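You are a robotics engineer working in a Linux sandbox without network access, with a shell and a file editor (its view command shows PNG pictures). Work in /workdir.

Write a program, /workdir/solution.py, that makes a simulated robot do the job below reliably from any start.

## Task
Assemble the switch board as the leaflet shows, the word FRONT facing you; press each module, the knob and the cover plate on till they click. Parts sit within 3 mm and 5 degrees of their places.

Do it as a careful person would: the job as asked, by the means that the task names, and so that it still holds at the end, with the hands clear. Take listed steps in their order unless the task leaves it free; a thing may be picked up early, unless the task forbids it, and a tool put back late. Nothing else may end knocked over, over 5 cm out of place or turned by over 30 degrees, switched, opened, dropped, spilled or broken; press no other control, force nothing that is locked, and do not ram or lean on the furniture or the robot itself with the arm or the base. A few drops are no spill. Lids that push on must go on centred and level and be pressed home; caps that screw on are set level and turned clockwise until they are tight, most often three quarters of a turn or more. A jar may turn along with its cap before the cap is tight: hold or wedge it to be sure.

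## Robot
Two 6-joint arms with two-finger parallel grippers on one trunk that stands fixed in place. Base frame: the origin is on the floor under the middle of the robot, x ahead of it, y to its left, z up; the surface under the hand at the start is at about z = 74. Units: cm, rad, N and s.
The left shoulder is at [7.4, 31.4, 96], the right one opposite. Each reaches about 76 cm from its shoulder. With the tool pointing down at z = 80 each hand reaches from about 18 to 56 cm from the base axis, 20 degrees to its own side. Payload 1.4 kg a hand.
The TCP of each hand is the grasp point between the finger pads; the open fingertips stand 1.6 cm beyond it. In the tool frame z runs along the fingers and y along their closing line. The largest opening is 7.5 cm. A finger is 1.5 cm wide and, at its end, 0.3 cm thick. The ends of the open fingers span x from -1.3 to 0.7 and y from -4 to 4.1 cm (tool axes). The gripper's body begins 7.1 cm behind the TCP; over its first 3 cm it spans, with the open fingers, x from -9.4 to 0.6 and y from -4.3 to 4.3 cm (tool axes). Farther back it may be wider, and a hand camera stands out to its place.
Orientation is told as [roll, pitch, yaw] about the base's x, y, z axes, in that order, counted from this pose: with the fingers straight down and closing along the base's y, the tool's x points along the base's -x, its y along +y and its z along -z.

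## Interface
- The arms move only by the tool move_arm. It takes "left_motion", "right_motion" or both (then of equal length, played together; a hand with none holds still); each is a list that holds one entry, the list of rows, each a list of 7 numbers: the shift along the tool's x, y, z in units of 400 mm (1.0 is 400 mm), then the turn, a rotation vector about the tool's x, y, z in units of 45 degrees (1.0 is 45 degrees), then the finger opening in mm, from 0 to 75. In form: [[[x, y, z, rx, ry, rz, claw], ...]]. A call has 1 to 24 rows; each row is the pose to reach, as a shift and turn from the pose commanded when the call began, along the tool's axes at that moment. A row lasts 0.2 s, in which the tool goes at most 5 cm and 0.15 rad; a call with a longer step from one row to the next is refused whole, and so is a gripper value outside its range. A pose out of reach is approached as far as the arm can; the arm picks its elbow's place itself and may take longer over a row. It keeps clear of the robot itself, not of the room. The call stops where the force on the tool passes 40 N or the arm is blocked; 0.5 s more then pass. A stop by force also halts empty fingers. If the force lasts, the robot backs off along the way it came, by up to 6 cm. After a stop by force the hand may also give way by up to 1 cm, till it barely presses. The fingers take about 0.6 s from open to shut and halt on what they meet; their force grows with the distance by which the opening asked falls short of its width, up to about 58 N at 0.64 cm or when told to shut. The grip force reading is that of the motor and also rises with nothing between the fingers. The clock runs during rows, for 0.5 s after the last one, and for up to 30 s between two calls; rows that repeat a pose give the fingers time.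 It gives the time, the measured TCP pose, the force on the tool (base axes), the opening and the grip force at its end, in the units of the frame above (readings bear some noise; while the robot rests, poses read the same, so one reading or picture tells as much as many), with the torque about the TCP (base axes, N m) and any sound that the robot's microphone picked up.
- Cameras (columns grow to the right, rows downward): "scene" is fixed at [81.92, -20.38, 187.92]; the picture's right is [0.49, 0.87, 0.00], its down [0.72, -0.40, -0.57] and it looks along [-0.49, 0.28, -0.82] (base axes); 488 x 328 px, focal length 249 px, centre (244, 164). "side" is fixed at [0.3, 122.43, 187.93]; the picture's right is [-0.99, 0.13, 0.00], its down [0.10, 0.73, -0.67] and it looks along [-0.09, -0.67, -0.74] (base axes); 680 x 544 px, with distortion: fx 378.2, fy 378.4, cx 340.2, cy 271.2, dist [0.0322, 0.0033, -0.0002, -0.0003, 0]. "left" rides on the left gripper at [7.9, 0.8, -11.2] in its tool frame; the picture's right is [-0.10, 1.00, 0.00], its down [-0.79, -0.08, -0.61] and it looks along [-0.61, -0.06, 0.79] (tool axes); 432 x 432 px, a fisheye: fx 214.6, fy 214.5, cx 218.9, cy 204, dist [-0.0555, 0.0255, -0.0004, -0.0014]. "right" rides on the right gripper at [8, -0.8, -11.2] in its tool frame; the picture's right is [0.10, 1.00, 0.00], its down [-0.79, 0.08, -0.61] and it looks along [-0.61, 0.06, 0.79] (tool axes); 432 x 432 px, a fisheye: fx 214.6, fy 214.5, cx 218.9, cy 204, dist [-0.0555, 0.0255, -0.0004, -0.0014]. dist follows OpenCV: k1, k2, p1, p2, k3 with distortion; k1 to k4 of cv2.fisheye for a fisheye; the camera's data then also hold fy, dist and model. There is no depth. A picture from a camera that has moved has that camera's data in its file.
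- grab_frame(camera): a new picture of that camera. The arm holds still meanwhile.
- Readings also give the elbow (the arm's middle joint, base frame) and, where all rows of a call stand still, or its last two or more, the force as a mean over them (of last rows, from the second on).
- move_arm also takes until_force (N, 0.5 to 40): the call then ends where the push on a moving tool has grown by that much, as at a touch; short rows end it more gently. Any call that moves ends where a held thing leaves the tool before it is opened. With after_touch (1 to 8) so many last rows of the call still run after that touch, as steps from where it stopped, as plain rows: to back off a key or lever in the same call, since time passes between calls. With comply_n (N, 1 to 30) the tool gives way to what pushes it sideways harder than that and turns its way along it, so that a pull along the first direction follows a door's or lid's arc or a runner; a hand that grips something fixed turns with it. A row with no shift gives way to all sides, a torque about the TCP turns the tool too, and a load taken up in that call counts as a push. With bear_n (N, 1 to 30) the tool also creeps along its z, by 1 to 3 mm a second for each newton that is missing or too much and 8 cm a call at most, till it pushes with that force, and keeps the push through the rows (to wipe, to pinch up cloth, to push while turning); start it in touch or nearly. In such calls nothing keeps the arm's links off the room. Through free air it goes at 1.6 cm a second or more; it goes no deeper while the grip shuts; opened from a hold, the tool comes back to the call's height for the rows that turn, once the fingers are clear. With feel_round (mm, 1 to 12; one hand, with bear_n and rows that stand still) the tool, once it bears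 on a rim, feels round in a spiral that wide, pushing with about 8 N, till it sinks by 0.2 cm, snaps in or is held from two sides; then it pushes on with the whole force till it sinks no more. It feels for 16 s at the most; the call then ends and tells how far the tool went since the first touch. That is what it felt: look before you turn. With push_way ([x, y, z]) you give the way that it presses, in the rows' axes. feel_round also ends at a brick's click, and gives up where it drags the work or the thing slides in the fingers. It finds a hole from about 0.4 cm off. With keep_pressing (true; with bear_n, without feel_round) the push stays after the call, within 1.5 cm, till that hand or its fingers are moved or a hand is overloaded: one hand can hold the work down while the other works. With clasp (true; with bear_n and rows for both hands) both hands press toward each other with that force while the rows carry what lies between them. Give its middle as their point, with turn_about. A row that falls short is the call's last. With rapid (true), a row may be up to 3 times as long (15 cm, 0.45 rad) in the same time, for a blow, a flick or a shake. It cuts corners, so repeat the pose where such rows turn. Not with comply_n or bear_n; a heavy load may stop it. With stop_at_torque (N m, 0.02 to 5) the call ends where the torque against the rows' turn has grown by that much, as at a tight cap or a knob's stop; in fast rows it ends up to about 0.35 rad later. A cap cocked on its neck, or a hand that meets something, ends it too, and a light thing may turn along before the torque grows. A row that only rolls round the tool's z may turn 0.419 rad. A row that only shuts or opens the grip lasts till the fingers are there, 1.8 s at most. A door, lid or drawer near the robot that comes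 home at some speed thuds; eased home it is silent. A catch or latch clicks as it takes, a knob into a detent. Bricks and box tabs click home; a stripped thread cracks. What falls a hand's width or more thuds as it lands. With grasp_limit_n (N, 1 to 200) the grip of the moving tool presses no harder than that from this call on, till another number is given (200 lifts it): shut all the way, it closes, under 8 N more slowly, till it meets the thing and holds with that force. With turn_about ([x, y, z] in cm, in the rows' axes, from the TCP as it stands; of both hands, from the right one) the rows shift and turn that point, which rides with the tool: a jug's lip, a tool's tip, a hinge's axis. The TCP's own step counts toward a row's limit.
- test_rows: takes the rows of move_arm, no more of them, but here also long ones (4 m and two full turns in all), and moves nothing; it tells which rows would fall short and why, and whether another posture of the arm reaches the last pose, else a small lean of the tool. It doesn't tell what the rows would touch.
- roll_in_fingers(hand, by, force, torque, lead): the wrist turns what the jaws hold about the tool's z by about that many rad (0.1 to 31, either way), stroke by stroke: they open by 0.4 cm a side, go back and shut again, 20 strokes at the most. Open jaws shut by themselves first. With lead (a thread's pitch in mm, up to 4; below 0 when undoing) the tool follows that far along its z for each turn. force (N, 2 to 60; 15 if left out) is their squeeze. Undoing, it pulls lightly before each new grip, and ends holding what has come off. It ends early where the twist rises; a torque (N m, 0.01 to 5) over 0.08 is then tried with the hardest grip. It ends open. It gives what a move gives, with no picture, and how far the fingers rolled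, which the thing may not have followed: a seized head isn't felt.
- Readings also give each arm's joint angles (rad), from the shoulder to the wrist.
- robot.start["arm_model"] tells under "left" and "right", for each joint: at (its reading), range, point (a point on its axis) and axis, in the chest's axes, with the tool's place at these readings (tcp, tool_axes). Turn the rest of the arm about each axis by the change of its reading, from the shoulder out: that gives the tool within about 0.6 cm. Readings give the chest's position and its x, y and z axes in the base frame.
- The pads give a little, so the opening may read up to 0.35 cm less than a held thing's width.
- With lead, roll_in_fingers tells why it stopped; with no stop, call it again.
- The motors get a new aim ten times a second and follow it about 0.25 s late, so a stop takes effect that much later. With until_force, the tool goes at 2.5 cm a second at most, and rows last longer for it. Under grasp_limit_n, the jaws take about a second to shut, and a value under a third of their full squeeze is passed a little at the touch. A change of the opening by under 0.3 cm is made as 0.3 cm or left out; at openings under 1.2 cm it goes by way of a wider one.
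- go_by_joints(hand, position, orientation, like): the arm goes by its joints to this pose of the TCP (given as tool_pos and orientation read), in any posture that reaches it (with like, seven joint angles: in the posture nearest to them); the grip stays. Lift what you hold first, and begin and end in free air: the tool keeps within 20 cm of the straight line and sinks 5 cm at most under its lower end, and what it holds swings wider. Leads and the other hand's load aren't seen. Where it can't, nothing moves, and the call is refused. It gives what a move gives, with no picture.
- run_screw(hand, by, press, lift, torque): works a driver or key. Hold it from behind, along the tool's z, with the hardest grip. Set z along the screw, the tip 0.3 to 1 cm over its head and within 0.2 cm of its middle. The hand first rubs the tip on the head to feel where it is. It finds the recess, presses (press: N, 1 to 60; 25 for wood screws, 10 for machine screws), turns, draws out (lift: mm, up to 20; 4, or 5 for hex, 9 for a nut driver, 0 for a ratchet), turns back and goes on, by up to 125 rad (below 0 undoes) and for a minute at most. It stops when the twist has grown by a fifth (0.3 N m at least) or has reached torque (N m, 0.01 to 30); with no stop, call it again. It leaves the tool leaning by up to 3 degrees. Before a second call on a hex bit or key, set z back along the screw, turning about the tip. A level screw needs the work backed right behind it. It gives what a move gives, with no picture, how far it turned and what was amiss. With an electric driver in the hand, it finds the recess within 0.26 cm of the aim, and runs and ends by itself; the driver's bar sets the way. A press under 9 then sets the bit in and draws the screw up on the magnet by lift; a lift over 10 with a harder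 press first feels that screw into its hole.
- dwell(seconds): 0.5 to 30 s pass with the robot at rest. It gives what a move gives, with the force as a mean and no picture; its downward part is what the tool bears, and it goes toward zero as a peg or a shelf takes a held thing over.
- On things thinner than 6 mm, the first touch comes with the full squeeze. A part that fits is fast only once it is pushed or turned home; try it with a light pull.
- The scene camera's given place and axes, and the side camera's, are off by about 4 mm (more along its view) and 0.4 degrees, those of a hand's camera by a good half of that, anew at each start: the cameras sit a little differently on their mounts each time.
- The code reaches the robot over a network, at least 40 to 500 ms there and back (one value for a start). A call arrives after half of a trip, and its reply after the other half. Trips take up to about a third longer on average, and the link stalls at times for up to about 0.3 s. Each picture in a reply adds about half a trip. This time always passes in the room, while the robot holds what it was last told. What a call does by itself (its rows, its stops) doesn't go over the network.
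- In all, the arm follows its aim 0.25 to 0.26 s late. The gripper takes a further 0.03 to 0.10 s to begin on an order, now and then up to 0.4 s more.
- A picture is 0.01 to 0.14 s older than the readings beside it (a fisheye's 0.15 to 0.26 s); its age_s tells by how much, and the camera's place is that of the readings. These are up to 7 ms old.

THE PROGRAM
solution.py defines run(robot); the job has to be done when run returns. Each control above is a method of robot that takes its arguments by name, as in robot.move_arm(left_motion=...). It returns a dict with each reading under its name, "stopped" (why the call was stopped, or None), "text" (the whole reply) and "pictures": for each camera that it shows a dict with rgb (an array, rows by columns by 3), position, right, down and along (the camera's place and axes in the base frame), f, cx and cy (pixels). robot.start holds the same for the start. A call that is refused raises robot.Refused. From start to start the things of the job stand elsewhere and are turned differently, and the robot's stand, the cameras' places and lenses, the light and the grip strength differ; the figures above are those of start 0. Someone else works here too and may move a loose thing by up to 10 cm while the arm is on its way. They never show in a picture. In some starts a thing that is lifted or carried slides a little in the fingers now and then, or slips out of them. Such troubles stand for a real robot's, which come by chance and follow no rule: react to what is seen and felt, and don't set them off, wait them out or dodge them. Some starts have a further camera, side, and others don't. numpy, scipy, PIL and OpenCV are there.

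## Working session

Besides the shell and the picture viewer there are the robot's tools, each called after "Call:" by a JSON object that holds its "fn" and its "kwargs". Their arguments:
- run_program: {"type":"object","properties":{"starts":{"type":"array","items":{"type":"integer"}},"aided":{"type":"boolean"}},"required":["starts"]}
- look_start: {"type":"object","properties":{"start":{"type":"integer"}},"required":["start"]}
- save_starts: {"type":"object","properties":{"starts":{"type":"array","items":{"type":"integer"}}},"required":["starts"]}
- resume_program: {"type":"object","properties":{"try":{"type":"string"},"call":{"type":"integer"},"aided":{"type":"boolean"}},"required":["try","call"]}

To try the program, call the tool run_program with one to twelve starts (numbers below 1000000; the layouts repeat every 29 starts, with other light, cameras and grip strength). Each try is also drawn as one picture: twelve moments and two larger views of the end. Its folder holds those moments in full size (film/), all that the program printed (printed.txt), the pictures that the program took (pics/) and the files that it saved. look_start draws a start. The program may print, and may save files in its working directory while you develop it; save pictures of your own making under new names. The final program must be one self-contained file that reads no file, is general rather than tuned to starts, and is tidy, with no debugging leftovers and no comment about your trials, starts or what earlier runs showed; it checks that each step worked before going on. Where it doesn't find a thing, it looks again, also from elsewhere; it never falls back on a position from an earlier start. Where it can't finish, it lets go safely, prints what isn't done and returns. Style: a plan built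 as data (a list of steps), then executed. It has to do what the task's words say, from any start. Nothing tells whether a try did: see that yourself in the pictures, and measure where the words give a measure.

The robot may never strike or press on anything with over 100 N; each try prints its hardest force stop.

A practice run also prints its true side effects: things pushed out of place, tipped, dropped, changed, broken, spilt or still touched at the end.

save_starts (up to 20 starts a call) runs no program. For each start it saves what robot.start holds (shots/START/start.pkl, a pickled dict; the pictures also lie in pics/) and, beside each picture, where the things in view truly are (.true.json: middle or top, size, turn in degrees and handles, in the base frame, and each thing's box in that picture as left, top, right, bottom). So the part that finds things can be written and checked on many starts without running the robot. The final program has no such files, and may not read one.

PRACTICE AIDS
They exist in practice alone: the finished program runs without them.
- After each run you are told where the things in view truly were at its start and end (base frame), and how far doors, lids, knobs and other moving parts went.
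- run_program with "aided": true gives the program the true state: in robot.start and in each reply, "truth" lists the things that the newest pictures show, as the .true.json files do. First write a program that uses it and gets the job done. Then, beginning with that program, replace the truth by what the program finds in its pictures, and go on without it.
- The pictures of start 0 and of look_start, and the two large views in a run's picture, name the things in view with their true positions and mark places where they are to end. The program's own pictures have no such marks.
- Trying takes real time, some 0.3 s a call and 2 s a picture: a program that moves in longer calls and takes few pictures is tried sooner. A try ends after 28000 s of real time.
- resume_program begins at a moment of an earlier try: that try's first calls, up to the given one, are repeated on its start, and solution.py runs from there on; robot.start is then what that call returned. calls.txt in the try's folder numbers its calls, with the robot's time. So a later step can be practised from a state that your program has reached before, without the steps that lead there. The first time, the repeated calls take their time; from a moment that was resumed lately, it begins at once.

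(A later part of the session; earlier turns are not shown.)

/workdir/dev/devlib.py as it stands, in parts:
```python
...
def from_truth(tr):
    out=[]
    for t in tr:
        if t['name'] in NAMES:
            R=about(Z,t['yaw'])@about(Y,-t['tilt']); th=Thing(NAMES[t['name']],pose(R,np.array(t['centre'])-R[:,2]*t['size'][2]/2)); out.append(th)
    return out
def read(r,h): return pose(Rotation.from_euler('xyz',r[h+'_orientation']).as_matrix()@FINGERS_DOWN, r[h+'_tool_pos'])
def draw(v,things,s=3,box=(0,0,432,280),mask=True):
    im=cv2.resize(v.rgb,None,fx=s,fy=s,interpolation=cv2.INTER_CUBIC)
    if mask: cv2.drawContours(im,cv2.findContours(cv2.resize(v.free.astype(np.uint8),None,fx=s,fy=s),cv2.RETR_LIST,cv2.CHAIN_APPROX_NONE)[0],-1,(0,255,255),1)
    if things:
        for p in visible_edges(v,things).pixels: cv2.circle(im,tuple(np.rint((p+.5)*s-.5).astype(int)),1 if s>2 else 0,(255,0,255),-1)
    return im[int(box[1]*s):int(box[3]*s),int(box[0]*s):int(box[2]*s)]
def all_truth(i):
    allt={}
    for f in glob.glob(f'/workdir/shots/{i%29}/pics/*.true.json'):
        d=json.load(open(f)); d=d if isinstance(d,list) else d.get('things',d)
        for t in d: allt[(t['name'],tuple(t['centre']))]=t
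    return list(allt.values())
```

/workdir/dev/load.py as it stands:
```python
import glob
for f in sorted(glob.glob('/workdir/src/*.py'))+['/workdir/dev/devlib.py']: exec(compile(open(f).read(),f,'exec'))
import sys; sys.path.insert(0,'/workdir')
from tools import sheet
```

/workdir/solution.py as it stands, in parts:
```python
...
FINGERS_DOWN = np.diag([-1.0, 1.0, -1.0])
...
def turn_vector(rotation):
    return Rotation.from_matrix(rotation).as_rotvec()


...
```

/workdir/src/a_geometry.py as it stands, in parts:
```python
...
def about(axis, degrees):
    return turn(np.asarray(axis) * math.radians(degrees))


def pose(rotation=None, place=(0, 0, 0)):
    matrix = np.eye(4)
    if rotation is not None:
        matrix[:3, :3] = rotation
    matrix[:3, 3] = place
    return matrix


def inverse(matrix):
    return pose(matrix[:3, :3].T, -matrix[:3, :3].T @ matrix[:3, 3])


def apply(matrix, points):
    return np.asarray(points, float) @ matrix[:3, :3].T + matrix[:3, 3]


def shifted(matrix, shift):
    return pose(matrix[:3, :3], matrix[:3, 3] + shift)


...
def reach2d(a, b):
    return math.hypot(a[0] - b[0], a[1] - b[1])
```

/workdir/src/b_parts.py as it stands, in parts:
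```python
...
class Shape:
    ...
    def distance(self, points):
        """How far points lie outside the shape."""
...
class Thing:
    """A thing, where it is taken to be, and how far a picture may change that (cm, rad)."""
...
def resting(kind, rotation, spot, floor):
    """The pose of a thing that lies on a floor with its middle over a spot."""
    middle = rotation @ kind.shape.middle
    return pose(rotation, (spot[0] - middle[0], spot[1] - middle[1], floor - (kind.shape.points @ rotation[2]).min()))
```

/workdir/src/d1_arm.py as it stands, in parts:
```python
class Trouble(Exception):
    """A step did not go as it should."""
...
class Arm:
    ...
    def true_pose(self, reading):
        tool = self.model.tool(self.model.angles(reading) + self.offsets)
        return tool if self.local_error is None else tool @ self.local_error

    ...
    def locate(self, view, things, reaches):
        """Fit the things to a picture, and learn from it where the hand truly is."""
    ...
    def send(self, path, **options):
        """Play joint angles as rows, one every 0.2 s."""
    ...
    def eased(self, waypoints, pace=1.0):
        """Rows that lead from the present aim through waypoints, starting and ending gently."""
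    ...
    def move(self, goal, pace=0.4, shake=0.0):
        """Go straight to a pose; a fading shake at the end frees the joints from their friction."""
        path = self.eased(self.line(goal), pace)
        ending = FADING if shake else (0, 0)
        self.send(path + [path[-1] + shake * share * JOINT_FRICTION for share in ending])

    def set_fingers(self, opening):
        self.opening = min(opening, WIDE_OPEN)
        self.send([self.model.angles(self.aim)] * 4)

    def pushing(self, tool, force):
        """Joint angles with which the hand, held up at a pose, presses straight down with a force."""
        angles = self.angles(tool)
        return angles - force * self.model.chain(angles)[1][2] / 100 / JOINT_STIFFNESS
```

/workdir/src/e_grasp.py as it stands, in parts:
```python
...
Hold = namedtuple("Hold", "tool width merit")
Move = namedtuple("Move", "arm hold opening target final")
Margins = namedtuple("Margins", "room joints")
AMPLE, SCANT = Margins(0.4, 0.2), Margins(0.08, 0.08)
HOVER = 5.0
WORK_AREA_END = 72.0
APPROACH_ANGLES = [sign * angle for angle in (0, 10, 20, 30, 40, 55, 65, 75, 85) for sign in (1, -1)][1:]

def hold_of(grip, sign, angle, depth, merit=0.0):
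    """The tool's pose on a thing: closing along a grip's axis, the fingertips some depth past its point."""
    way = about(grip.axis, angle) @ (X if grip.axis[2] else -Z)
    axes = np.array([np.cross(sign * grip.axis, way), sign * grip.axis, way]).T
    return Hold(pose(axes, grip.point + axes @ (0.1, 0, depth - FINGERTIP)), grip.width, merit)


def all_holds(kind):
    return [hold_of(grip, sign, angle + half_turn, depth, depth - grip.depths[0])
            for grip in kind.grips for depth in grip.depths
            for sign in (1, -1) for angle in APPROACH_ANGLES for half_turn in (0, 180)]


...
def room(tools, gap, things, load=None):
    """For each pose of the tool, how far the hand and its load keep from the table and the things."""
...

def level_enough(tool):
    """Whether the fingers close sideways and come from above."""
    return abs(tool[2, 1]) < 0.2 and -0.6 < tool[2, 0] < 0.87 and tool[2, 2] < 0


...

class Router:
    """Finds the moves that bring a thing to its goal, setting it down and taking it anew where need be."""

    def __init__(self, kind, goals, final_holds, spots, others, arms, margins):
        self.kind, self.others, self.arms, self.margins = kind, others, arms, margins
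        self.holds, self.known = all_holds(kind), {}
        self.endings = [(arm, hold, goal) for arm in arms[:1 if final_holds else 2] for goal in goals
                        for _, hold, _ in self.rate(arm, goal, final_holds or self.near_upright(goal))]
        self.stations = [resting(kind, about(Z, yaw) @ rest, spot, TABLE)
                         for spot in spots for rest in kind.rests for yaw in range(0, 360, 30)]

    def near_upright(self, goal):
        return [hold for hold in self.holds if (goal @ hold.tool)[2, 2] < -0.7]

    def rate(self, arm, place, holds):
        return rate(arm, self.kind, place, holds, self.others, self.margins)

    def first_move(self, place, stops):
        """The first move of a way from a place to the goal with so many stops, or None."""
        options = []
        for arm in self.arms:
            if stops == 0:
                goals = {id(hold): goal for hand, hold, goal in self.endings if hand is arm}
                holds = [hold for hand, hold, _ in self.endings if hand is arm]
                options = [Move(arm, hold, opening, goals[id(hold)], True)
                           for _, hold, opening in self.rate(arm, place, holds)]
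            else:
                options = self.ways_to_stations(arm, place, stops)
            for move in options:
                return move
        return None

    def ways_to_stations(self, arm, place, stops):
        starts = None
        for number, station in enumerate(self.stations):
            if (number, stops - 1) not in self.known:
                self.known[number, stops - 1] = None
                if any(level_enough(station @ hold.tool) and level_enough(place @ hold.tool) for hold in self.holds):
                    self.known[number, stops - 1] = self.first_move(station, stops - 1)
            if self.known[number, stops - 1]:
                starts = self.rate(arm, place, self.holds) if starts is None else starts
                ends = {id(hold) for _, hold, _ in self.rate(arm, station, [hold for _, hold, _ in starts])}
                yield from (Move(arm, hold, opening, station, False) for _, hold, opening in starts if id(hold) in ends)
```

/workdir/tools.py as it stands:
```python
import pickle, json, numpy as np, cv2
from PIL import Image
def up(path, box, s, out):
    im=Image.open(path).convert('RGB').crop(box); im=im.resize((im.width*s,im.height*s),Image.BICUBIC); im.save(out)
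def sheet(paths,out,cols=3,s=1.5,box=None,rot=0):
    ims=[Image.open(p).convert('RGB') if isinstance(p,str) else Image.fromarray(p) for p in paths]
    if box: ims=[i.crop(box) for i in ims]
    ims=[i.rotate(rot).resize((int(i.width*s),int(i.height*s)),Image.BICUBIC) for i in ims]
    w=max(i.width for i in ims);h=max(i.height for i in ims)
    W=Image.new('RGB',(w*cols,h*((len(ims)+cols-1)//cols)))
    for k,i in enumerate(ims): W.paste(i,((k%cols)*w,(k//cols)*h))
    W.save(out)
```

```bash
cd /workdir; python - <<'E'
s=open('src/e_grasp.py').read()
s=s[:s.index('def level_enough')]+'''class Router:
    """Finds a way for a thing, on which it is set down and taken anew as often as need be.

    The way ends with the thing at a goal pose or, where last holds are given, in one of them."""

    def __init__(self, kind, others, arms, margins, goal=None, last_holds=()):
        self.kind, self.others, self.arms, self.margins, self.goal = kind, others, arms, margins, goal
        self.holds, self.last_count = [*last_holds, *all_holds(kind)], len(last_holds)
        self.tools = np.array([hold.tool for hold in self.holds])

    def from_above(self, place):
        """Which holds close sideways and come from above."""
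        up = place[2, :3] @ self.tools[:, :3, :3]
        return (np.abs(up[:, 1]) < 0.2) & (up[:, 0] > -0.6) & (up[:, 0] < 0.87) & (up[:, 2] < 0)

    def rate(self, arm, place, numbers):
        """Merit and opening of those holds that the arm can take on the thing at a place."""
        by_width, rated = {}, {}
        for number in numbers:
            tool = place @ self.tools[number]
            margin = arm.margin(tool)
            margin = min(margin, arm.margin(shifted(tool, HOVER * Z))) if margin > self.margins.joints else margin
            if margin > self.margins.joints:
                by_width.setdefault(self.holds[number].width, []).append((number, tool, margin))
        things = [*self.others, Thing(self.kind, place)]
        for width, group in by_width.items():
            rooms = [room([tool for _, tool, _ in group], width + play, things) for play in PLAYS]
            for (number, tool, margin), wide, narrow in zip(group, *rooms):
                clear, play = (wide, PLAYS[0]) if wide > min(narrow - 0.01, 0.45) else (narrow, PLAYS[1])
                if clear > self.margins.room:
                    merit = self.holds[number].merit + 2 * min(clear, 0.6) + 2 * min(margin, 0.45) - 1.5 * tool[2, 2]
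                    rated[number] = merit, width + play
        return rated

    def best_move(self, place, targets):
        """The best move to one of the targets, given as (pose, merit); with no targets, into a last hold."""
        for arm in self.arms if targets else self.arms[:1]:
            fitting = [self.from_above(target) for target, _ in targets] or [np.arange(len(self.holds)) < self.last_count]
            starts = self.rate(arm, place, np.flatnonzero(self.from_above(place) & np.any(fitting, axis=0)))
            best = sorted(starts, key=lambda number: -starts[number][0])[:40]
            moves = [] if targets else [Move(starts[n][0], arm, self.holds[n], starts[n][1], None) for n in best]
            for (target, worth), fits in zip(targets, fitting):
                moves += [Move(starts[n][0] + (merit + worth) / 2, arm, self.holds[n], starts[n][1], target)
                          for n, (merit, _) in self.rate(arm, target, [n for n in best if fits[n]]).items()]
            if moves:
                return max(moves, key=lambda move: move.merit)
        return None

    def first_move(self, place, spot):
        """The first move of the shortest way by a spot on the table, or None."""
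        targets, rests = [] if self.goal is None else [(self.goal, 0)], list(self.kind.rests)
        while not (move := self.best_move(place, targets)):
            stations = [(number, resting(self.kind, about(Z, yaw) @ rest, spot, TABLE))
                        for number, rest in enumerate(rests) for yaw in range(0, 360, 30)]
            onward = [(number, station, self.best_move(station, targets)) for number, station in stations
                      if keeps_clear(Thing(self.kind, station), self.others)]
            targets = [(station, move.merit) for _, station, move in onward if move]
            rests = [rest for number, rest in enumerate(rests) if not any(n == number and m for n, _, m in onward)]
            if not targets:
                return None
        return move


def keeps_clear(thing, others):
    points = apply(thing.pose, thing.shape.points[::3])
    return all(other.shape.distance(apply(inverse(other.pose), points)).min() > 0.5 for other in others
               if reach2d(other.middle, thing.middle) < other.shape.radius + thing.shape.radius + 1)


def travel(arm, goal, things, load=None, pace=0.9):
    """Go to a pose through free air, in an arch that is high enough."""
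    arm.local_error = None
    if arm.margin(goal) < 0:
        raise Trouble(f"a pose is out of the {arm.side} arm's reach")
    start, shares = arm.true_pose(arm.aim), np.linspace(0, 1, 17)[1:]
    by_joints = [arm.angles(start) + share * (arm.angles(goal) - arm.angles(start)) for share in shares]
    turns = [arm.model.tool(angles + arm.offsets)[:3, :3] for angles in by_joints]
    wanted, ways = min(1.0, 0.8 * room([start, goal], arm.opening, things, load).min()), []
    for arch in (0, 1.5, 3, 5, 8, 12):
        way = []
        for share, rotation, plain in zip(shares, turns, by_joints):
            lift = arch * min(1, 5 * share, 5 * (1 - share))
            angles = arm.angles(pose(rotation, (1 - share) * start[:3, 3] + share * goal[:3, 3] + lift * Z))
            way.append(angles if arm.model.margin(angles) > 0 else plain)
        clear = room([arm.model.tool(angles + arm.offsets) for angles in way], arm.opening, things, load).min()
        ways.append((clear, way))
        if clear >= wanted:
            break
    path = arm.eased(max(ways, key=lambda entry: entry[0])[1], pace)
    arm.send(path + [path[-1]] * 2)
'''
s=s.replace('Move = namedtuple("Move", "arm hold opening target final")','Move = namedtuple("Move", "merit arm hold opening target")').replace("HOVER = 5.0\n","HOVER = 5.0\nPLAYS = (2.2, 1.2)\n")
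s=s.replace("def all_holds(kind):","def all_holds(kind):")
open('src/e_grasp.py','w').write(s)
E
cat > /tmp/a.py <<'E'
exec(open('dev/load.py').read())
class R: pass
def tiltof(M): return round(math.degrees(math.asin(M[2,0])))
tot={}
for st in range(29):
    r=R(); r.start=pickle.load(open(f'shots/{st}/start.pkl','rb')); L,Rt=Arm(r,'left'),Arm(r,'right')
    th=from_truth(all_truth(st)); fr=[t for t in th if t.kind is FRAME][0]; cov=[t for t in th if t.kind is COVER][0]
    reg=[t for t in th if t.kind is REGULATOR][0]; fx=31.2 if cov.pose[0,3]<55 else 35.9
    goal=pose(about(Z,-90),(fx,3,74)); out=[]; t0=time.time()
    def route(t,arms,spot,**kw):
        place=t.pose; o=''
        for k in range(5):
            for m,tag in((AMPLE,''),(SCANT,'!')):
                mv=Router(t.kind,[x for x in th if x is not t],arms,m,**kw).first_move(place,spot)
                if mv: break
            if not mv: return o+'FAIL'
            o+=f'{mv.arm.side[0]}{tiltof(place@mv.hold.tool)}{tag}'
            if mv.target is None or mv.target is kw.get('goal'): return o
            place=mv.target
    out.append('F:'+route(fr,[L,Rt],(fx,3),goal=goal)); fr.pose=goal
    for t in th:
        if t.kind in(FRAME,MODULE_TRAY,COVER_TRAY) or (st%4 and t.kind not in(KNOB,COVER,OUTLET)): continue
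        h0=hold_of(t.kind.grips[0],1,0,t.kind.grips[0].depths[0]); last=[h0._replace(tool=pose(about(Z,360*i/t.kind.symmetry))@h0.tool) for i in range(t.kind.symmetry)]
        out.append(t.kind.name[:2]+':'+(route(t,[Rt],(fx,-28),last_holds=last) if t.kind is COVER else route(t,[L,Rt],(fx-1,30),last_holds=last)))
    print(st,' '.join(out),'%.0fs'%(time.time()-t0),flush=True)
E
python /tmp/a.py
```

```text
0 F:l-10 wh:l0 wh:FAIL bl:l0 wh:FAIL fa:l-30l0 pi:l0 re:l0 ou:l-30l0 wh:l0 bl:l0 kn:l-20l0 co:r0 2s
1 F:l-10 ou:l-30l0 kn:l-30l0 co:r0 0s
2 F:l-20 ou:l-30l0 kn:FAIL co:r0 1s
3 F:l-30l-10 ou:l-30l0 kn:FAIL co:r0 1s
4 F:l-20 wh:FAIL wh:FAIL bl:FAIL wh:FAIL fa:l-30l0 pi:FAIL re:l0 ou:l-30l0 wh:FAIL bl:l0 kn:l-30l0 co:r0 3s
5 F:r-10 ou:l-30l0 kn:l-30l0 co:r0 1s
6 F:r-10 ou:l-30l0 kn:l0 co:r0 0s
7 F:l-30 ou:l-30l0 kn:l-30l0 co:r0 0s
8 F:l-30 wh:FAIL wh:l0 bl:FAIL wh:l-20l0 fa:l-30l0 pi:FAIL re:FAIL ou:l-30l0 wh:FAIL bl:l0 kn:l-30l0 co:r0 3s
9 F:l-20 ou:l-30l0 kn:l-30!l0 co:r0! 1s
10 F:l-20 ou:l-30l0 kn:l-30l0 co:r0 1s
11 F:l-10 ou:l-30l0 kn:l-30l0 co:r0 1s
12 F:l-20 wh:l0 wh:FAIL bl:FAIL wh:FAIL fa:l-30l0 pi:l0 re:FAIL ou:l-30l0 wh:FAIL bl:FAIL kn:l-30l0 co:r0 4s
13 F:l-20 ou:l-30l0 kn:l-30l0 co:r0 1s
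14 F:l-20 ou:l-30l0 kn:l-30l0 co:r0 1s
15 F:l-30 ou:l-30l0 kn:l-30l0 co:r0 1s
16 F:l-30 wh:l-20l0 wh:FAIL bl:l0 wh:FAIL fa:l10l0 pi:FAIL re:FAIL ou:l-30l0 wh:l0 bl:FAIL kn:FAIL co:r-10!r0! 4s
17 F:l-10 ou:l-30!l0 kn:l0 co:r0 0s
18 F:r-10 ou:l-20l0 kn:l-30l0 co:r0 1s
19 F:l-20 ou:l-30!l0 kn:l-30!l0 co:r0 1s
20 F:l-20 wh:l0 wh:l0 bl:FAIL wh:FAIL fa:l-30l0 pi:FAIL re:FAIL ou:l-30l0 wh:FAIL bl:l0 kn:l-30l0 co:r0 3s
21 F:l-20 ou:l-30l0 kn:l-30l0 co:r0 0s
22 F:l-30 ou:l-30!l0 kn:FAIL co:r0 1s
23 F:l-20 ou:l-30l0 kn:l-30l0 co:r0 1s
24 F:l-20 wh:FAIL wh:FAIL bl:FAIL wh:l-20l0 fa:l-30l0 pi:FAIL re:FAIL ou:l-30!l0 wh:l0 bl:FAIL kn:l-30l0 co:r0 4s
25 F:l-20 ou:l-30l0 kn:l-30l0 co:r0 0s
26 F:l-10l-10 ou:l-30!l0 kn:l-30l0 co:r0 2s
27 F:r-10 ou:FAIL kn:FAIL co:r0 2s
28 F:l-10 wh:FAIL wh:l0 bl:l0 wh:l0 fa:l-30l0 pi:l0 re:l0 ou:l-30l0 wh:l0 bl:FAIL kn:l-30l0 co:r0 2s
```

```bash
cd /workdir; sed -i 's/(up\[:, 0\] > -0.6) & (up\[:, 0\] < 0.87)/(up[:, 0] > -0.87) \& (up[:, 0] < 0.6)/' src/e_grasp.py; cp /tmp/a.py dev/plantest.py; python /tmp/a.py
```

```text
0 F:l-10 wh:l0 wh:FAIL bl:l0 wh:FAIL fa:l-30l0 pi:l0 re:l0 ou:l-30l0 wh:l0 bl:l0 kn:l-20l0 co:r0 1s
1 F:l-10 ou:l-30l0 kn:l-30l0 co:r0 1s
2 F:l-20 ou:l-30l0 kn:l-40l0 co:r0 0s
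3 F:l-30l-10 ou:l-30l0 kn:l-40l0 co:r0 1s
4 F:l-20 wh:FAIL wh:FAIL bl:FAIL wh:FAIL fa:l-30l0 pi:FAIL re:l0 ou:l-30l0 wh:FAIL bl:l0 kn:l-30l0 co:r0 3s
5 F:r-10 ou:l-30l0 kn:l-30l0 co:r0 1s
6 F:r-10 ou:l-30l0 kn:l0 co:r0 0s
7 F:l-30 ou:l-30l0 kn:l-40l0 co:r0 1s
8 F:l-30 wh:FAIL wh:l0 bl:FAIL wh:l-20l0 fa:l-30l0 pi:FAIL re:FAIL ou:l-30l0 wh:FAIL bl:l0 kn:l-30l0 co:r0 2s
9 F:l-20 ou:l-40l0 kn:l-40l0 co:r0! 1s
10 F:l-20 ou:l-30l0 kn:l-30l0 co:r0 1s
11 F:l-10 ou:l-30l0 kn:l-30l0 co:r0 1s
12 F:l-20 wh:l0 wh:FAIL bl:l30l0 wh:FAIL fa:l-30l0 pi:l0 re:FAIL ou:l-30l0 wh:FAIL bl:l30!l0 kn:l-30l0 co:r0 2s
13 F:l-20 ou:l-30l0 kn:l-30l0 co:r0 1s
14 F:l-20 ou:l-30l0 kn:l-30l0 co:r0 1s
15 F:l-30 ou:l-30l0 kn:l-30l0 co:r0 1s
16 F:l-30 wh:l-20l0 wh:l30l0 bl:l0 wh:FAIL fa:l10l0 pi:FAIL re:FAIL ou:l-30l0 wh:l0 bl:FAIL kn:l-40l0 co:r-10!r0! 2s
17 F:l-10 ou:l-30!l0 kn:l0 co:r0 0s
18 F:r-10 ou:l-20l0 kn:l-30l0 co:r0 1s
19 F:l-20 ou:l-40l0 kn:l-40l0 co:r0 1s
20 F:l-20 wh:l0 wh:l0 bl:FAIL wh:FAIL fa:l-30l0 pi:FAIL re:FAIL ou:l-30l0 wh:FAIL bl:l0 kn:l-30l0 co:r0 2s
21 F:l-20 ou:l-30l0 kn:l-30l0 co:r0 1s
22 F:l-30 ou:l-30!l0 kn:FAIL co:r0 1s
23 F:l-20 ou:l-30l0 kn:l-30l0 co:r0 1s
24 F:l-20 wh:FAIL wh:FAIL bl:FAIL wh:l-20l0 fa:l-30l0 pi:FAIL re:l30l0 ou:l-40l0 wh:l0 bl:FAIL kn:l-30l0 co:r0 3s
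25 F:l-20 ou:l-30l0 kn:l-30l0 co:r0 1s
26 F:l-10l-10 ou:l-30!l0 kn:l-30l0 co:r0 2s
27 F:r-10 ou:l-40l0 kn:l-40l0 co:r0 0s
28 F:l-10 wh:FAIL wh:l0 bl:l0 wh:l0 fa:l-30l0 pi:l0 re:l0 ou:l-30l0 wh:l0 bl:l30!l0 kn:l-30l0 co:r0 1s
```

```bash
cd /workdir; cat > /tmp/b.py <<'E'
exec(open('dev/load.py').read())
class R: pass
r=R(); r.start=pickle.load(open(f'shots/4/start.pkl','rb')); L=Arm(r,'left')
k=WHITE_SWITCH; h=hold_of(k.grips[0],1,55,.55); h2=hold_of(k.grips[0],-1,55,.55)
for hh in(h,h2):
  for rest in (ON_SIDE.T,ON_SIDE):
    M=resting(k,rest,(30,30),74)@hh.tool
    if M[2,2]<0: print(M[2,:3],room([M],6.7,[]),[round(L.margin(resting(k,about(Z,y)@rest,(30,30),74)@hh.tool),2) for y in range(0,360,30)],[round(L.margin(shifted(resting(k,about(Z,y)@rest,(30,30),74)@hh.tool,5*Z)),2) for y in range(0,360,30)])
  M=resting(k,UPRIGHT,(30,30),74)@hh.tool; print(M[2,:3],room([M],6.7,[]),[round(L.margin(resting(k,about(Z,y),(30,30),74)@hh.tool),2) for y in range(0,360,30)])
E
python /tmp/b.py | sed 's/np.float64//g'
```

```text
[-0.5   0.   -0.87] [0.29] [(0.16), (0.23), (0.42), (0.2), (-0.3), (-0.71), (-1.08), (-0.71), (-0.3), (0.2), (0.42), (0.23)] [(0.24), (0.31), (0.49), (0.2), (-0.3), (-0.71), (-1.08), (-0.71), (-0.3), (0.2), (0.49), (0.31)]
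[ 0.82  0.   -0.57] [-1.92] [(-0.08), (0.01), (0.25), (0.64), (0.57), (-0.02), (-1.33), (-0.02), (0.57), (0.64), (0.25), (0.01)]
[ 0.5   0.   -0.87] [0.36] [(-1.08), (-0.11), (0.43), (0.8), (0.69), (0.5), (0.44), (0.5), (0.69), (0.8), (0.43), (-0.11)] [(-1.08), (-0.11), (0.46), (0.8), (0.54), (0.37), (0.31), (0.37), (0.54), (0.8), (0.46), (-0.11)]
[-0.82  0.   -0.57] [0.83] [(-1.08), (-0.88), (-0.62), (-0.23), (0.42), (-0.02), (-0.22), (-0.02), (0.42), (-0.23), (-0.62), (-0.88)]
```

```bash
cd /workdir; sed -i 's/rests = \[UPRIGHT, ON_SIDE, ON_END, ON_HEAD\] + .*/rests = [UPRIGHT, ON_SIDE, ON_SIDE.T, ON_END, ON_END.T, ON_HEAD]/' src/b_parts.py; sed -i 's/AMPLE, SCANT = Margins(0.4, 0.2)/AMPLE, SCANT = Margins(0.3, 0.2)/' src/e_grasp.py; sed -i 's/st%4 and/0 and/' dev/plantest.py;  python dev/plantest.py | sed 's/ \(wh\|bl\|pi\|re\):l0//g'
```

```text
0 F:l-10l30l0 wh:l-10l30l0 fa:l-30l0 ou:l-30l0 kn:l-20l0 co:r0 1s
1 F:l-10l30l0 wh:l-10l30l0 fa:l-30l0 re:l-10l0 ou:l-30l0!l30l0 bl:l30l0 kn:l-30l0 co:r0 2s
2 F:l-20l30l0l0 bl:l-30l30l0 wh:l-10l30l0 fa:l-30l0l30l0 re:l-10l30l0 ou:l-30l0l30l0 kn:l-40l0 co:r0 3s
3 F:l-30l-10 wh:l-10l30l0l30l0 wh:l-20l30l0 fa:l-30l0!l30l0 re:l-30l30l0 ou:l-30l0 bl:l-10l30l0 kn:l-40l0 co:r0 4s
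4 F:l-20l30l0 wh:l-20l30l0 bl:l-10!l30l0l30l0 fa:l-30l0l30l0 ou:l-30l0l30l0 kn:l-30l0 co:r0 3s
5 F:r-10 wh:l-20l30l0 wh:l-30l0 fa:l-30l0 re:l-20l30l0 ou:l-30l0l0l30l0 kn:l-30l0 co:r0 2s
6 F:r-10 wh:l30l0 wh:l-40l30l0 fa:l-30l0 pi:l-10l30l0l30l0 ou:l-30l0 bl:l-20l30l0 kn:l0 co:r0 2s
7 F:l-30l30l0l30l0l30l0 wh:l-21l30l0 fa:l-20l0l30l0 ou:l-30l0l30l0l30l0 kn:l-40l0 co:r0 3s
8 F:l-30l30l0l30l0 wh:l-20l0 fa:l-30l0l30l0 re:l-10l30l0 ou:l-30l0l30l0 kn:l-30l0 co:r0 3s
9 F:l-20 wh:l-20l0l30l0 wh:l-20!l30l0 fa:l-40l0l30l0 re:l-20l0 ou:l-40l0l30l0 bl:l-20l0 kn:l-40l0 co:r0! 3s
10 F:l-20 wh:l-20l30l0 wh:l-20l0 fa:l-20l0 pi:l-20l30l0 ou:l-30l0l30l0 kn:l-30l0 co:r0 2s
11 F:l-10l30l0 wh:l-10l30l0 bl:l-10l30l0 fa:l-30l0 ou:l-30l0 bl:l-20l30l0 kn:l-30l0 co:r0 2s
12 F:l-20l30l0 bl:l30l0l30l0 fa:l-30l0 re:l-10l30l0 ou:l-30l0 wh:l10l30l0 bl:l20l30l0 kn:l-30l0 co:r0 3s
13 F:l-20l30l0 fa:l-30l0 ou:l-30l0l30l0 kn:l-30l0 co:r0 2s
14 F:l-20l30l0 wh:l30l0 wh:l-10l30l0 fa:l-20l0l30l0l30l0 ou:l-30l0 bl:FAIL kn:l-30l0 co:r0 3s
15 F:l-30 wh:l-10l30l0l30l0 wh:l10l30l0 fa:l-30l0l30l0 ou:l-30l0l30l0 kn:l-30l0 co:r0 3s
16 F:l-30 wh:l-20l0 wh:l30l0 wh:l-20l30l0 fa:l10l0l30l0 re:l-10l30l0 ou:l-30l0 bl:l-10l30l0 kn:l-40l0 co:r-10!r0 2s
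17 F:l-10 wh:l-10l30l0 fa:l-30l0l30l0 ou:l-40l0 kn:l0 co:r0 1s
18 F:r-10l30l0 fa:l-30l0l30l0 ou:l-20l0 bl:l-10l30l0 kn:l-30l0 co:r0 2s
19 F:l-20 wh:l-10!l30l0 wh:l-20l0 fa:l-40l0l30l0 re:l-20l30l0 ou:l-40l0 bl:l-20l0 kn:l-40l0 co:r0 2s
20 F:l-20l30l0 wh:l-20l30l0 fa:l-30l0l30l0l30l0 ou:l-30l0 wh:l10l30l0 kn:l-30l0 co:r0 3s
21 F:l-20 bl:l-10l30l0 wh:l-10l30l0 fa:l-30l0 ou:l-30l0 bl:l-10l30l0 kn:l-30l0 co:r0 2s
22 F:l-30 wh:l30l0l30l0 wh:l-30l0 fa:l-30l0 pi:FAIL re:l-20l30l0 ou:l-30!l0l30l0l30l0 kn:FAIL co:r0 4s
23 F:l-20l30l0 fa:l-20l0 ou:l-30l0 bl:l-10l0 kn:l-30l0 co:r0 1s
24 F:l-20!l30l0 wh:l10l30l0 bl:l-10l30l0 wh:l-20l0 fa:l-30l0l30l0 re:l30l0 ou:l-40l0l30l0 kn:l-30l0 co:r0 3s
25 F:l-20 wh:l-20l30l0 wh:l10l30l0l30l0 fa:l-30l0 ou:l-30l0 wh:l-10l30l0 bl:l-10l30l0 kn:l-30l0 co:r0 2s
26 F:l-10l-10 wh:l-10l30l0l30l0 bl:l-30!l30l0 wh:l-20l30l0 fa:l-30!l0l30l0 ou:l-30!l0 bl:l-10l30l0 kn:l-30l0 co:r0 5s
27 F:r-10l30l0l30l0 wh:l-20l0 fa:l-30l0 re:l-20l30l0 ou:l-40l0l30l0 kn:l-40l0 co:r0 2s
28 F:l-10 wh:l-20l30l0 fa:l-30l0 ou:l-30l0l30l0 kn:l-30l0 co:r0 1s
```

```bash
cd /workdir; cat > src/f_bench.py <<'E'

# ---------------------------------------------------------------- handling things

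WIDE_FIT, CLOSE_FIT = (14, 10, 6, 4, 3, 2.5), (6, 4, 3, 2.5)


class Bench:
    """The two arms and what is known of the things on the table."""

    def __init__(self, robot):
        self.left, self.right = Arm(robot, "left"), Arm(robot, "right")
        self.things, self.held, self.in_hand = [], None, None

    def others(self, thing):
        return [other for other in self.things if other is not thing]

    def look(self, arm):
        view = arm.view()
        if self.held:
            self.held.pose = view.tool @ self.in_hand
        arm.locate(view, self.things, WIDE_FIT if arm.local_error is None else CLOSE_FIT)
        if self.held:
            self.in_hand = inverse(view.tool) @ self.held.pose
        return view

    def travel(self, arm, tool):
        load = apply(self.in_hand, self.held.shape.points[::7]) if self.held else None
        travel(arm, tool, self.others(self.held), load)

    def park(self, arm):
        side = 1 if arm is self.left else -1
        self.travel(arm, pose(about(Z, 20 * side) @ FINGERS_DOWN, (28, 40 * side, 96)))

    def plan(self, thing, arms, spots, **ending):
        for margins in (AMPLE, SCANT):
            for spot in spots:
                if move := Router(thing.kind, self.others(thing), arms, margins, **ending).first_move(thing.pose, spot):
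                    return move
        raise Trouble(f"no way to take the {thing.kind.name}")

    def pick(self, thing, move):
        arm = move.arm
        arm.opening = min(move.opening, WIDE_OPEN)
        self.travel(arm, shifted(thing.pose @ move.hold.tool, HOVER * Z))
        self.look(arm)
        arm.move(thing.pose @ move.hold.tool, shake=0.8)
        self.in_hand = inverse(arm.tool) @ thing.pose
        arm.set_fingers(0)
        self.held, thing.slack, self.in_hand = thing, IN_HAND, inverse(move.hold.tool)
        arm.move(shifted(arm.tool, HOVER * Z))

    def put(self, arm, place, opening):
        thing = self.held
        self.travel(arm, shifted(place, 3.5 * Z) @ inverse(self.in_hand))
        self.look(arm)
        arm.move(shifted(place, -0.2 * Z) @ inverse(self.in_hand))
        arm.set_fingers(opening)
        self.held, thing.slack, thing.pose = None, RESTING, place
        arm.move(shifted(arm.tool, HOVER * Z))


def last_holds(kind, depth):
    hold = hold_of(kind.grips[0], 1, 0, depth)
    return [hold._replace(tool=pose(about(Z, 360 * n / kind.symmetry)) @ hold.tool) for n in range(kind.symmetry)]
E
cat > dev/spy.py <<'E'
class Spy:
    def __init__(s,robot): s.r=robot; s.start=robot.start; s.Refused=robot.Refused; s.truth=None; s.pics=[]
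    def __getattr__(s,n):
        f=getattr(s.r,n)
        def g(**k):
            r=f(**k)
            if r.get('truth') and n=='grab_frame': s.truth=r['truth']
            if n=='grab_frame': s.pics.append(r['pictures'][k['camera']])
            return r
        return g
LOGF=open('log.txt','w')
def log(*a): print(*a,file=LOGF,flush=True)
def extra(r): return [l for l in r['text'].split('\n') if not l.startswith(('left_','right_','chest','clock','truth'))]
def tru(R,t):
    c=[x for x in from_truth(R.truth or []) if x.kind is t.kind]
    return min(c,key=lambda x:np.linalg.norm(x.middle-t.middle)) if c else None
def six(M): return np.r_[M[:3,3],np.degrees(turn_vector(M[:3,:3]))]
E
cat > dev/e6.py <<'E'
def run(robot):
    R=Spy(robot); B=Bench(R); L=B.left
    B.things=from_truth(robot.start['truth']); fr=[t for t in B.things if t.kind is FRAME][0]
    B.park(B.right)
    for az,tilt,p in((-40,25,(42,4,90)),(0,30,(48,22,88)),(-70,0,(40,10,88))):
        B.travel(L,pose(about(Z,az)@about(Y,-tilt)@FINGERS_DOWN,p)); v=L.view()
        fit(v,[Thing(t.kind,t.pose,(.05,.05,.03,.003,.003,.01)) for t in B.things],np.diag([1,1,1,.08,.08,.08])**2,(24,20,16,12,8,5,3))
        x=L.angles(L.tool); L.offsets=L.model.angles(v.tool)-(L.model.angles(L.reading)); L.offsets*=[0,0,0,1,1,1]
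        B.look(L); log('offsets',np.degrees(L.offsets))
    goal=pose(about(Z,-90),(31.2,3,74))
    while 1:
        mv=B.plan(fr,[L],[(31.2,3)],goal=goal); B.pick(fr,mv); log('gap',L.gap,L.reply['left_ft_force'],extra(L.reply)); B.put(L,mv.target,mv.opening); B.look(L); log('frame',six(fr.pose),six(tru(R,fr).pose))
        if mv.target is goal: break
    m=min([t for t in B.things if t.kind is WHITE_SWITCH and t.pose[2,2]>.9],key=lambda t:t.pose[0,3])
    mv=B.plan(m,[L],[(30,30)],last_holds=last_holds(m.kind,.55)); B.pick(m,mv); log('gap',L.gap)
    B.in_hand=inverse(last_holds(m.kind,.55)[0].tool)
    slot=lambda h,dx=0,dy=0: fr.pose@pose(None,(-2.5*PITCH+dx,BACK_ROW+dy,FRAME_TOP+h))
    B.travel(L,slot(1.5)@inverse(B.in_hand)); ims=[]
    def rep(tag):
        v=B.look(L); t=tru(R,m); f=tru(R,fr); ims.append(draw(v,B.things,3,(120,40,320,220),False))
        log(tag,'seen',six(inverse(slot(0))@m.pose),'true',(inverse(f.pose@inverse(fr.pose)@slot(0))@t.pose)[:3,3] if t and f else None,'inhand',six(B.in_hand@last_holds(m.kind,.55)[0].tool),L.reply['left_ft_force'])
    for dx,dy in((0,0),(.15,0),(0,.15),(-.25,0),(0,-.25),(0,0)):
        rep('start')
        for i in range(2): L.move(slot(.6,dx,dy)@inverse(B.in_hand),shake=.8); rep('aim')
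        L.move(slot(-1,dx,dy)@inverse(B.in_hand),pace=.1); rep(f'down {dx} {dy}')
        L.move(slot(-1,dx,dy)@inverse(B.in_hand),shake=1); rep(f'shake')
        if len(ims)<28: L.move(slot(1,dx,dy)@inverse(B.in_hand))
    L.move(slot(-2.)@inverse(B.in_hand),pace=.1,shake=.5); rep('deep'); log(extra(L.reply))
    L.set_fingers(5.8); B.held=None; m.slack=ANYHOW; L.move(shifted(L.tool,3*Z)); rep('free')
    L.set_fingers(0); top=slot(1.05+FINGERTIP)@pose(FINGERS_DOWN@about(Z,0))
    top=pose(L.tool[:3,:3],top[:3,3]); L.move(shifted(top,Z),shake=.8)
    for F in(3,6,10,15,20,25,30):
        L.send(L.eased([L.pushing(top,F)],.2)); log(F,(inverse(top)@L.tool)[:3,3],L.reply['left_ft_force'],extra(L.reply))
    L.move(shifted(top,3*Z)); L.set_fingers(7); rep('end')
    pickle.dump(ims,open('ims.pkl','wb'))
E
cat > mk.sh <<'E'
#!/bin/sh
cd /workdir; cat src/*.py > solution.py; for f in "$@"; do cat dev/$f.py >> solution.py; done
E
chmod +x mk.sh; ./mk.sh devlib spy e6
```

```text
(no output)
```

Call:
{"fn": "run_program", "kwargs": {"starts": [30], "aided": true}}

```text
start 30: the program crashed; ended at 71 s after 37 calls; force stops 1, the hardest at 44 N; side effects: sb white1 is still touched; picture: runs/009_start30/film.png
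truly, at the start (base frame, cm): switch board frame middle [46.1, -3.1, 76.0], turned 177.0 degrees; white switch module middle [52.8, 24.8, 76.1], turned -90.0 degrees; white switch module middle [44.6, 30.8, 76.1], turned -90.0 degrees; black blank module middle [41.7, 39.0, 75.0], turned 104.0 degrees; white switch module middle [50.7, 11.3, 75.5], turned 79.0 degrees; fan regulator module middle [61.0, 29.8, 76.5], turned -90.0 degrees; green pilot light module middle [44.6, 12.8, 76.0], turned -90.0 degrees; red switch module middle [52.8, 18.8, 76.1], turned -90.0 degrees; three-pin outlet module middle [61.0, 21.3, 76.0], turned -90.0 degrees; white switch module middle [47.9, 17.8, 75.5], turned 13.0 degrees; black blank module middle [43.3, 23.3, 75.4], turned -98.0 degrees; round fan knob middle [62.8, 13.4, 75.2], turned -36.0 degrees; brown cover plate middle [52.5, -29.3, 76.6], turned -87.0 degrees; module tray middle [52.8, 21.8, 74.7], turned -90.0 degrees; cover tray middle [52.5, -29.3, 75.1], turned -87.0 degrees
truly, at the end (base frame, cm): switch board frame middle [32.9, 2.4, 76.0], turned -78.0 degrees; white switch module middle [52.8, 24.8, 76.1], turned -90.0 degrees; white switch module middle [35.5, 8.7, 78.2], turned -77.0 degrees; black blank module middle [41.7, 39.0, 75.0], turned 104.0 degrees; white switch module middle [50.7, 11.3, 75.5], turned 79.0 degrees; fan regulator module middle [61.0, 29.8, 76.5], turned -90.0 degrees; green pilot light module middle [44.4, 13.3, 76.0], turned -101.0 degrees; red switch module middle [52.8, 18.8, 76.1], turned -90.0 degrees; three-pin outlet module middle [61.0, 21.3, 76.0], turned -90.0 degrees; white switch module middle [47.9, 17.8, 75.5], turned 13.0 degrees; black blank module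 middle [43.3, 23.3, 75.4], turned -98.0 degrees; round fan knob middle [62.8, 13.4, 75.2], turned -36.0 degrees; brown cover plate middle [52.5, -29.3, 76.6], turned -87.0 degrees; module tray middle [52.8, 21.8, 74.7], turned -90.0 degrees; cover tray middle [52.5, -29.3, 75.1], turned -87.0 degrees; switch board leaflet middle [79.5, 0.0, 87.3], turned -97.0 degrees
Traceback (most recent call last):
  File "solution.py", line 882, in run
    L.move(slot(-1,dx,dy)@inverse(B.in_hand),shake=1); rep(f'shake')
    ~~~~~~^^^^^^^^^^^^^^^^^^^^^^^^^^^^^^^^^^^^^^^^^^^
  File "solution.py", line 600, in move
    self.send(path + [path[-1] + shake * share * JOINT_FRICTION for share in ending])
    ~~~~~~~~~^^^^^^^^^^^^^^^^^^^^^^^^^^^^^^^^^^^^^^^^^^^^^^^^^^^^^^^^^^^^^^^^^^^^^^^^
  File "solution.py", line 576, in send
    raise Trouble(f"the {self.side} arm stopped: {self.reply['stopped']}")
<run_path>.Trouble: the left arm stopped: stopped in row 13 (left hand): the force on the tool passed its limit at 44 N (the readings are from after the stop); the commanded pose is now the measured one
```

```bash
cd /workdir; cat $(ls -d runs/* | tail -1)/log.txt | cut -c1-230
```

```text
offsets [ 0.01 -0.12 -0.1   0.93  2.2  -0.04]
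offsets [ 0.01 -0.12 -0.09  0.64  1.85  0.03]
offsets [ 0.   -0.11 -0.06  2.04  2.    0.04]
gap 1.89 [0.0, 1.1, -5.4] ["left joints allow a turn about the tool's z of: [1.222, -2.793]"]
frame [ 31.     2.93  74.01  -0.11  -0.02 -90.31] [ 31.3   2.6  74.    0.    0.  -90. ]
gap 4.41
start seen [ 0.4   0.35  1.58  1.   -1.77 -0.15] true [0.26 0.35 1.75] inhand [-0.2  -0.15  0.02  0.   -0.9  -0.03] [-1.9, 1.4, -0.8]
aim seen [-0.1  -0.08  0.75 -0.13  0.01  0.2 ] true [-0.01 -0.05  0.75] inhand [-0.11 -0.15 -0.13  0.18 -1.01 -0.12] [-0.6, 1.1, -0.1]
aim seen [-0.08 -0.08  0.72 -0.21 -0.58 -0.  ] true [ 0.09 -0.05  0.55] inhand [-0.03 -0.16 -0.25  0.35 -1.53 -0.17] [-3.1, 2.5, 1.6]
down 0 0 seen [-0.21 -0.42  0.66  0.03 -0.39  1.33] true [ 0.16  0.05 -0.65] inhand [ 0.01 -0.08 -0.11  0.07 -0.59 -0.07] [-0.3, 1.0, 3.1]
```

View /workdir/runs/009_start30/film.png

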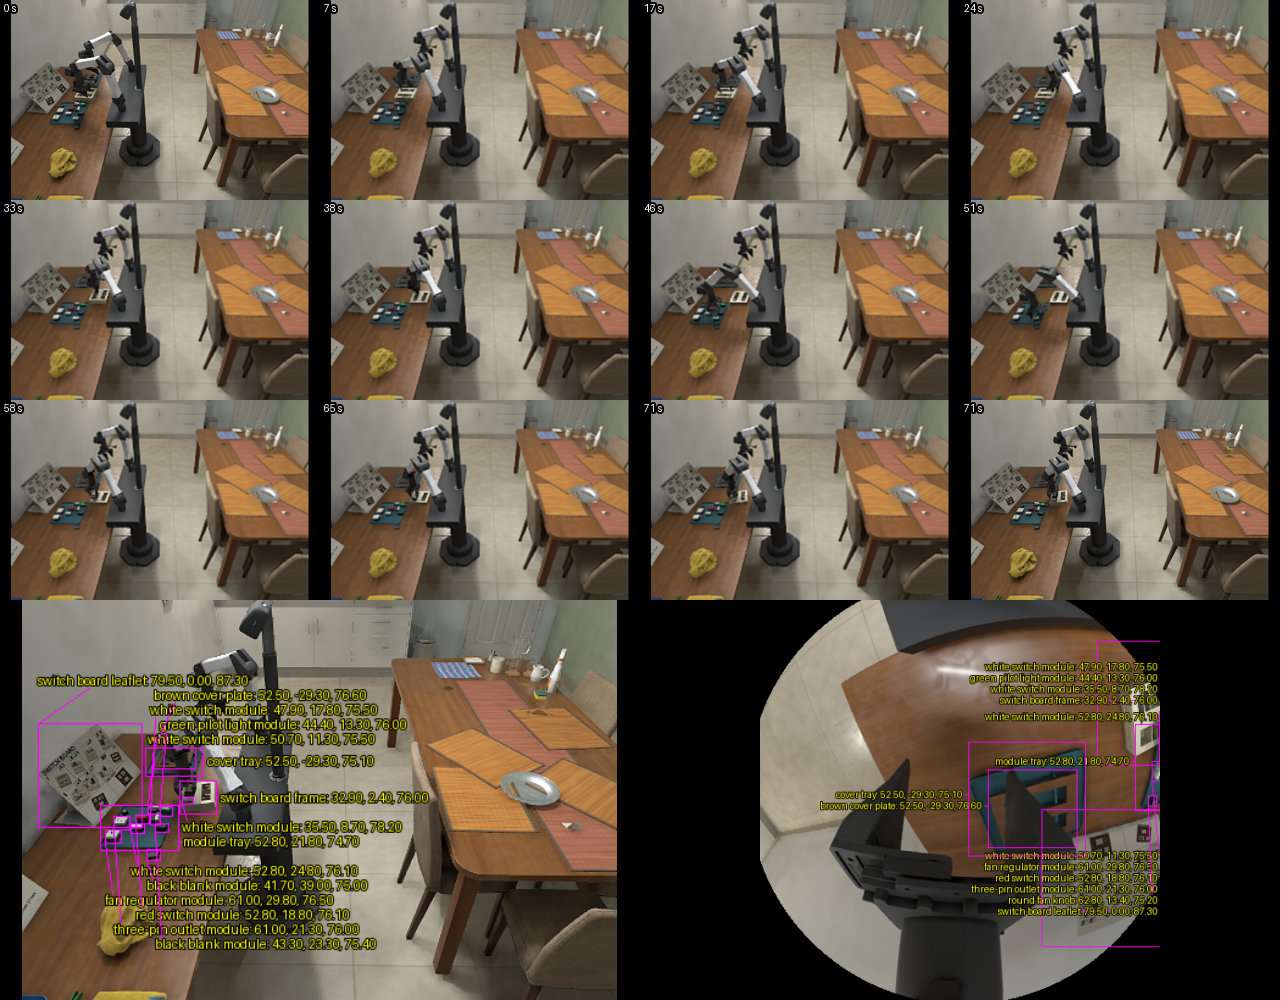

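```bash
cd /workdir; ls runs/009_start30/pics | grep png | tr '\n' ' '; tail -8 runs/009_start30/calls.txt | cut -c1-200; python - <<'E'
from tools import sheet
import glob
f=sorted(glob.glob('runs/009_start30/pics/*left.png'))
sheet(f[-8:],'v/a.png',4,1.9,(100,20,340,230))
E
```

```text
000_left.png 000_right.png 000_scene.png 000_side.png 004_left.png 005_left.png 007_left.png 008_left.png 011_left.png 012_left.png 014_left.png 022_left.png 027_left.png 031_left.png 038_left.png 040_left.png 043_left.png 045_left.png 30 58.4 s grab_frame
31 61.6 s move_arm
32 61.6 s grab_frame
33 64.8 s move_arm
34 64.8 s grab_frame
35 67.7 s move_arm
36 67.7 s grab_frame
37 70.9 s move_arm
```

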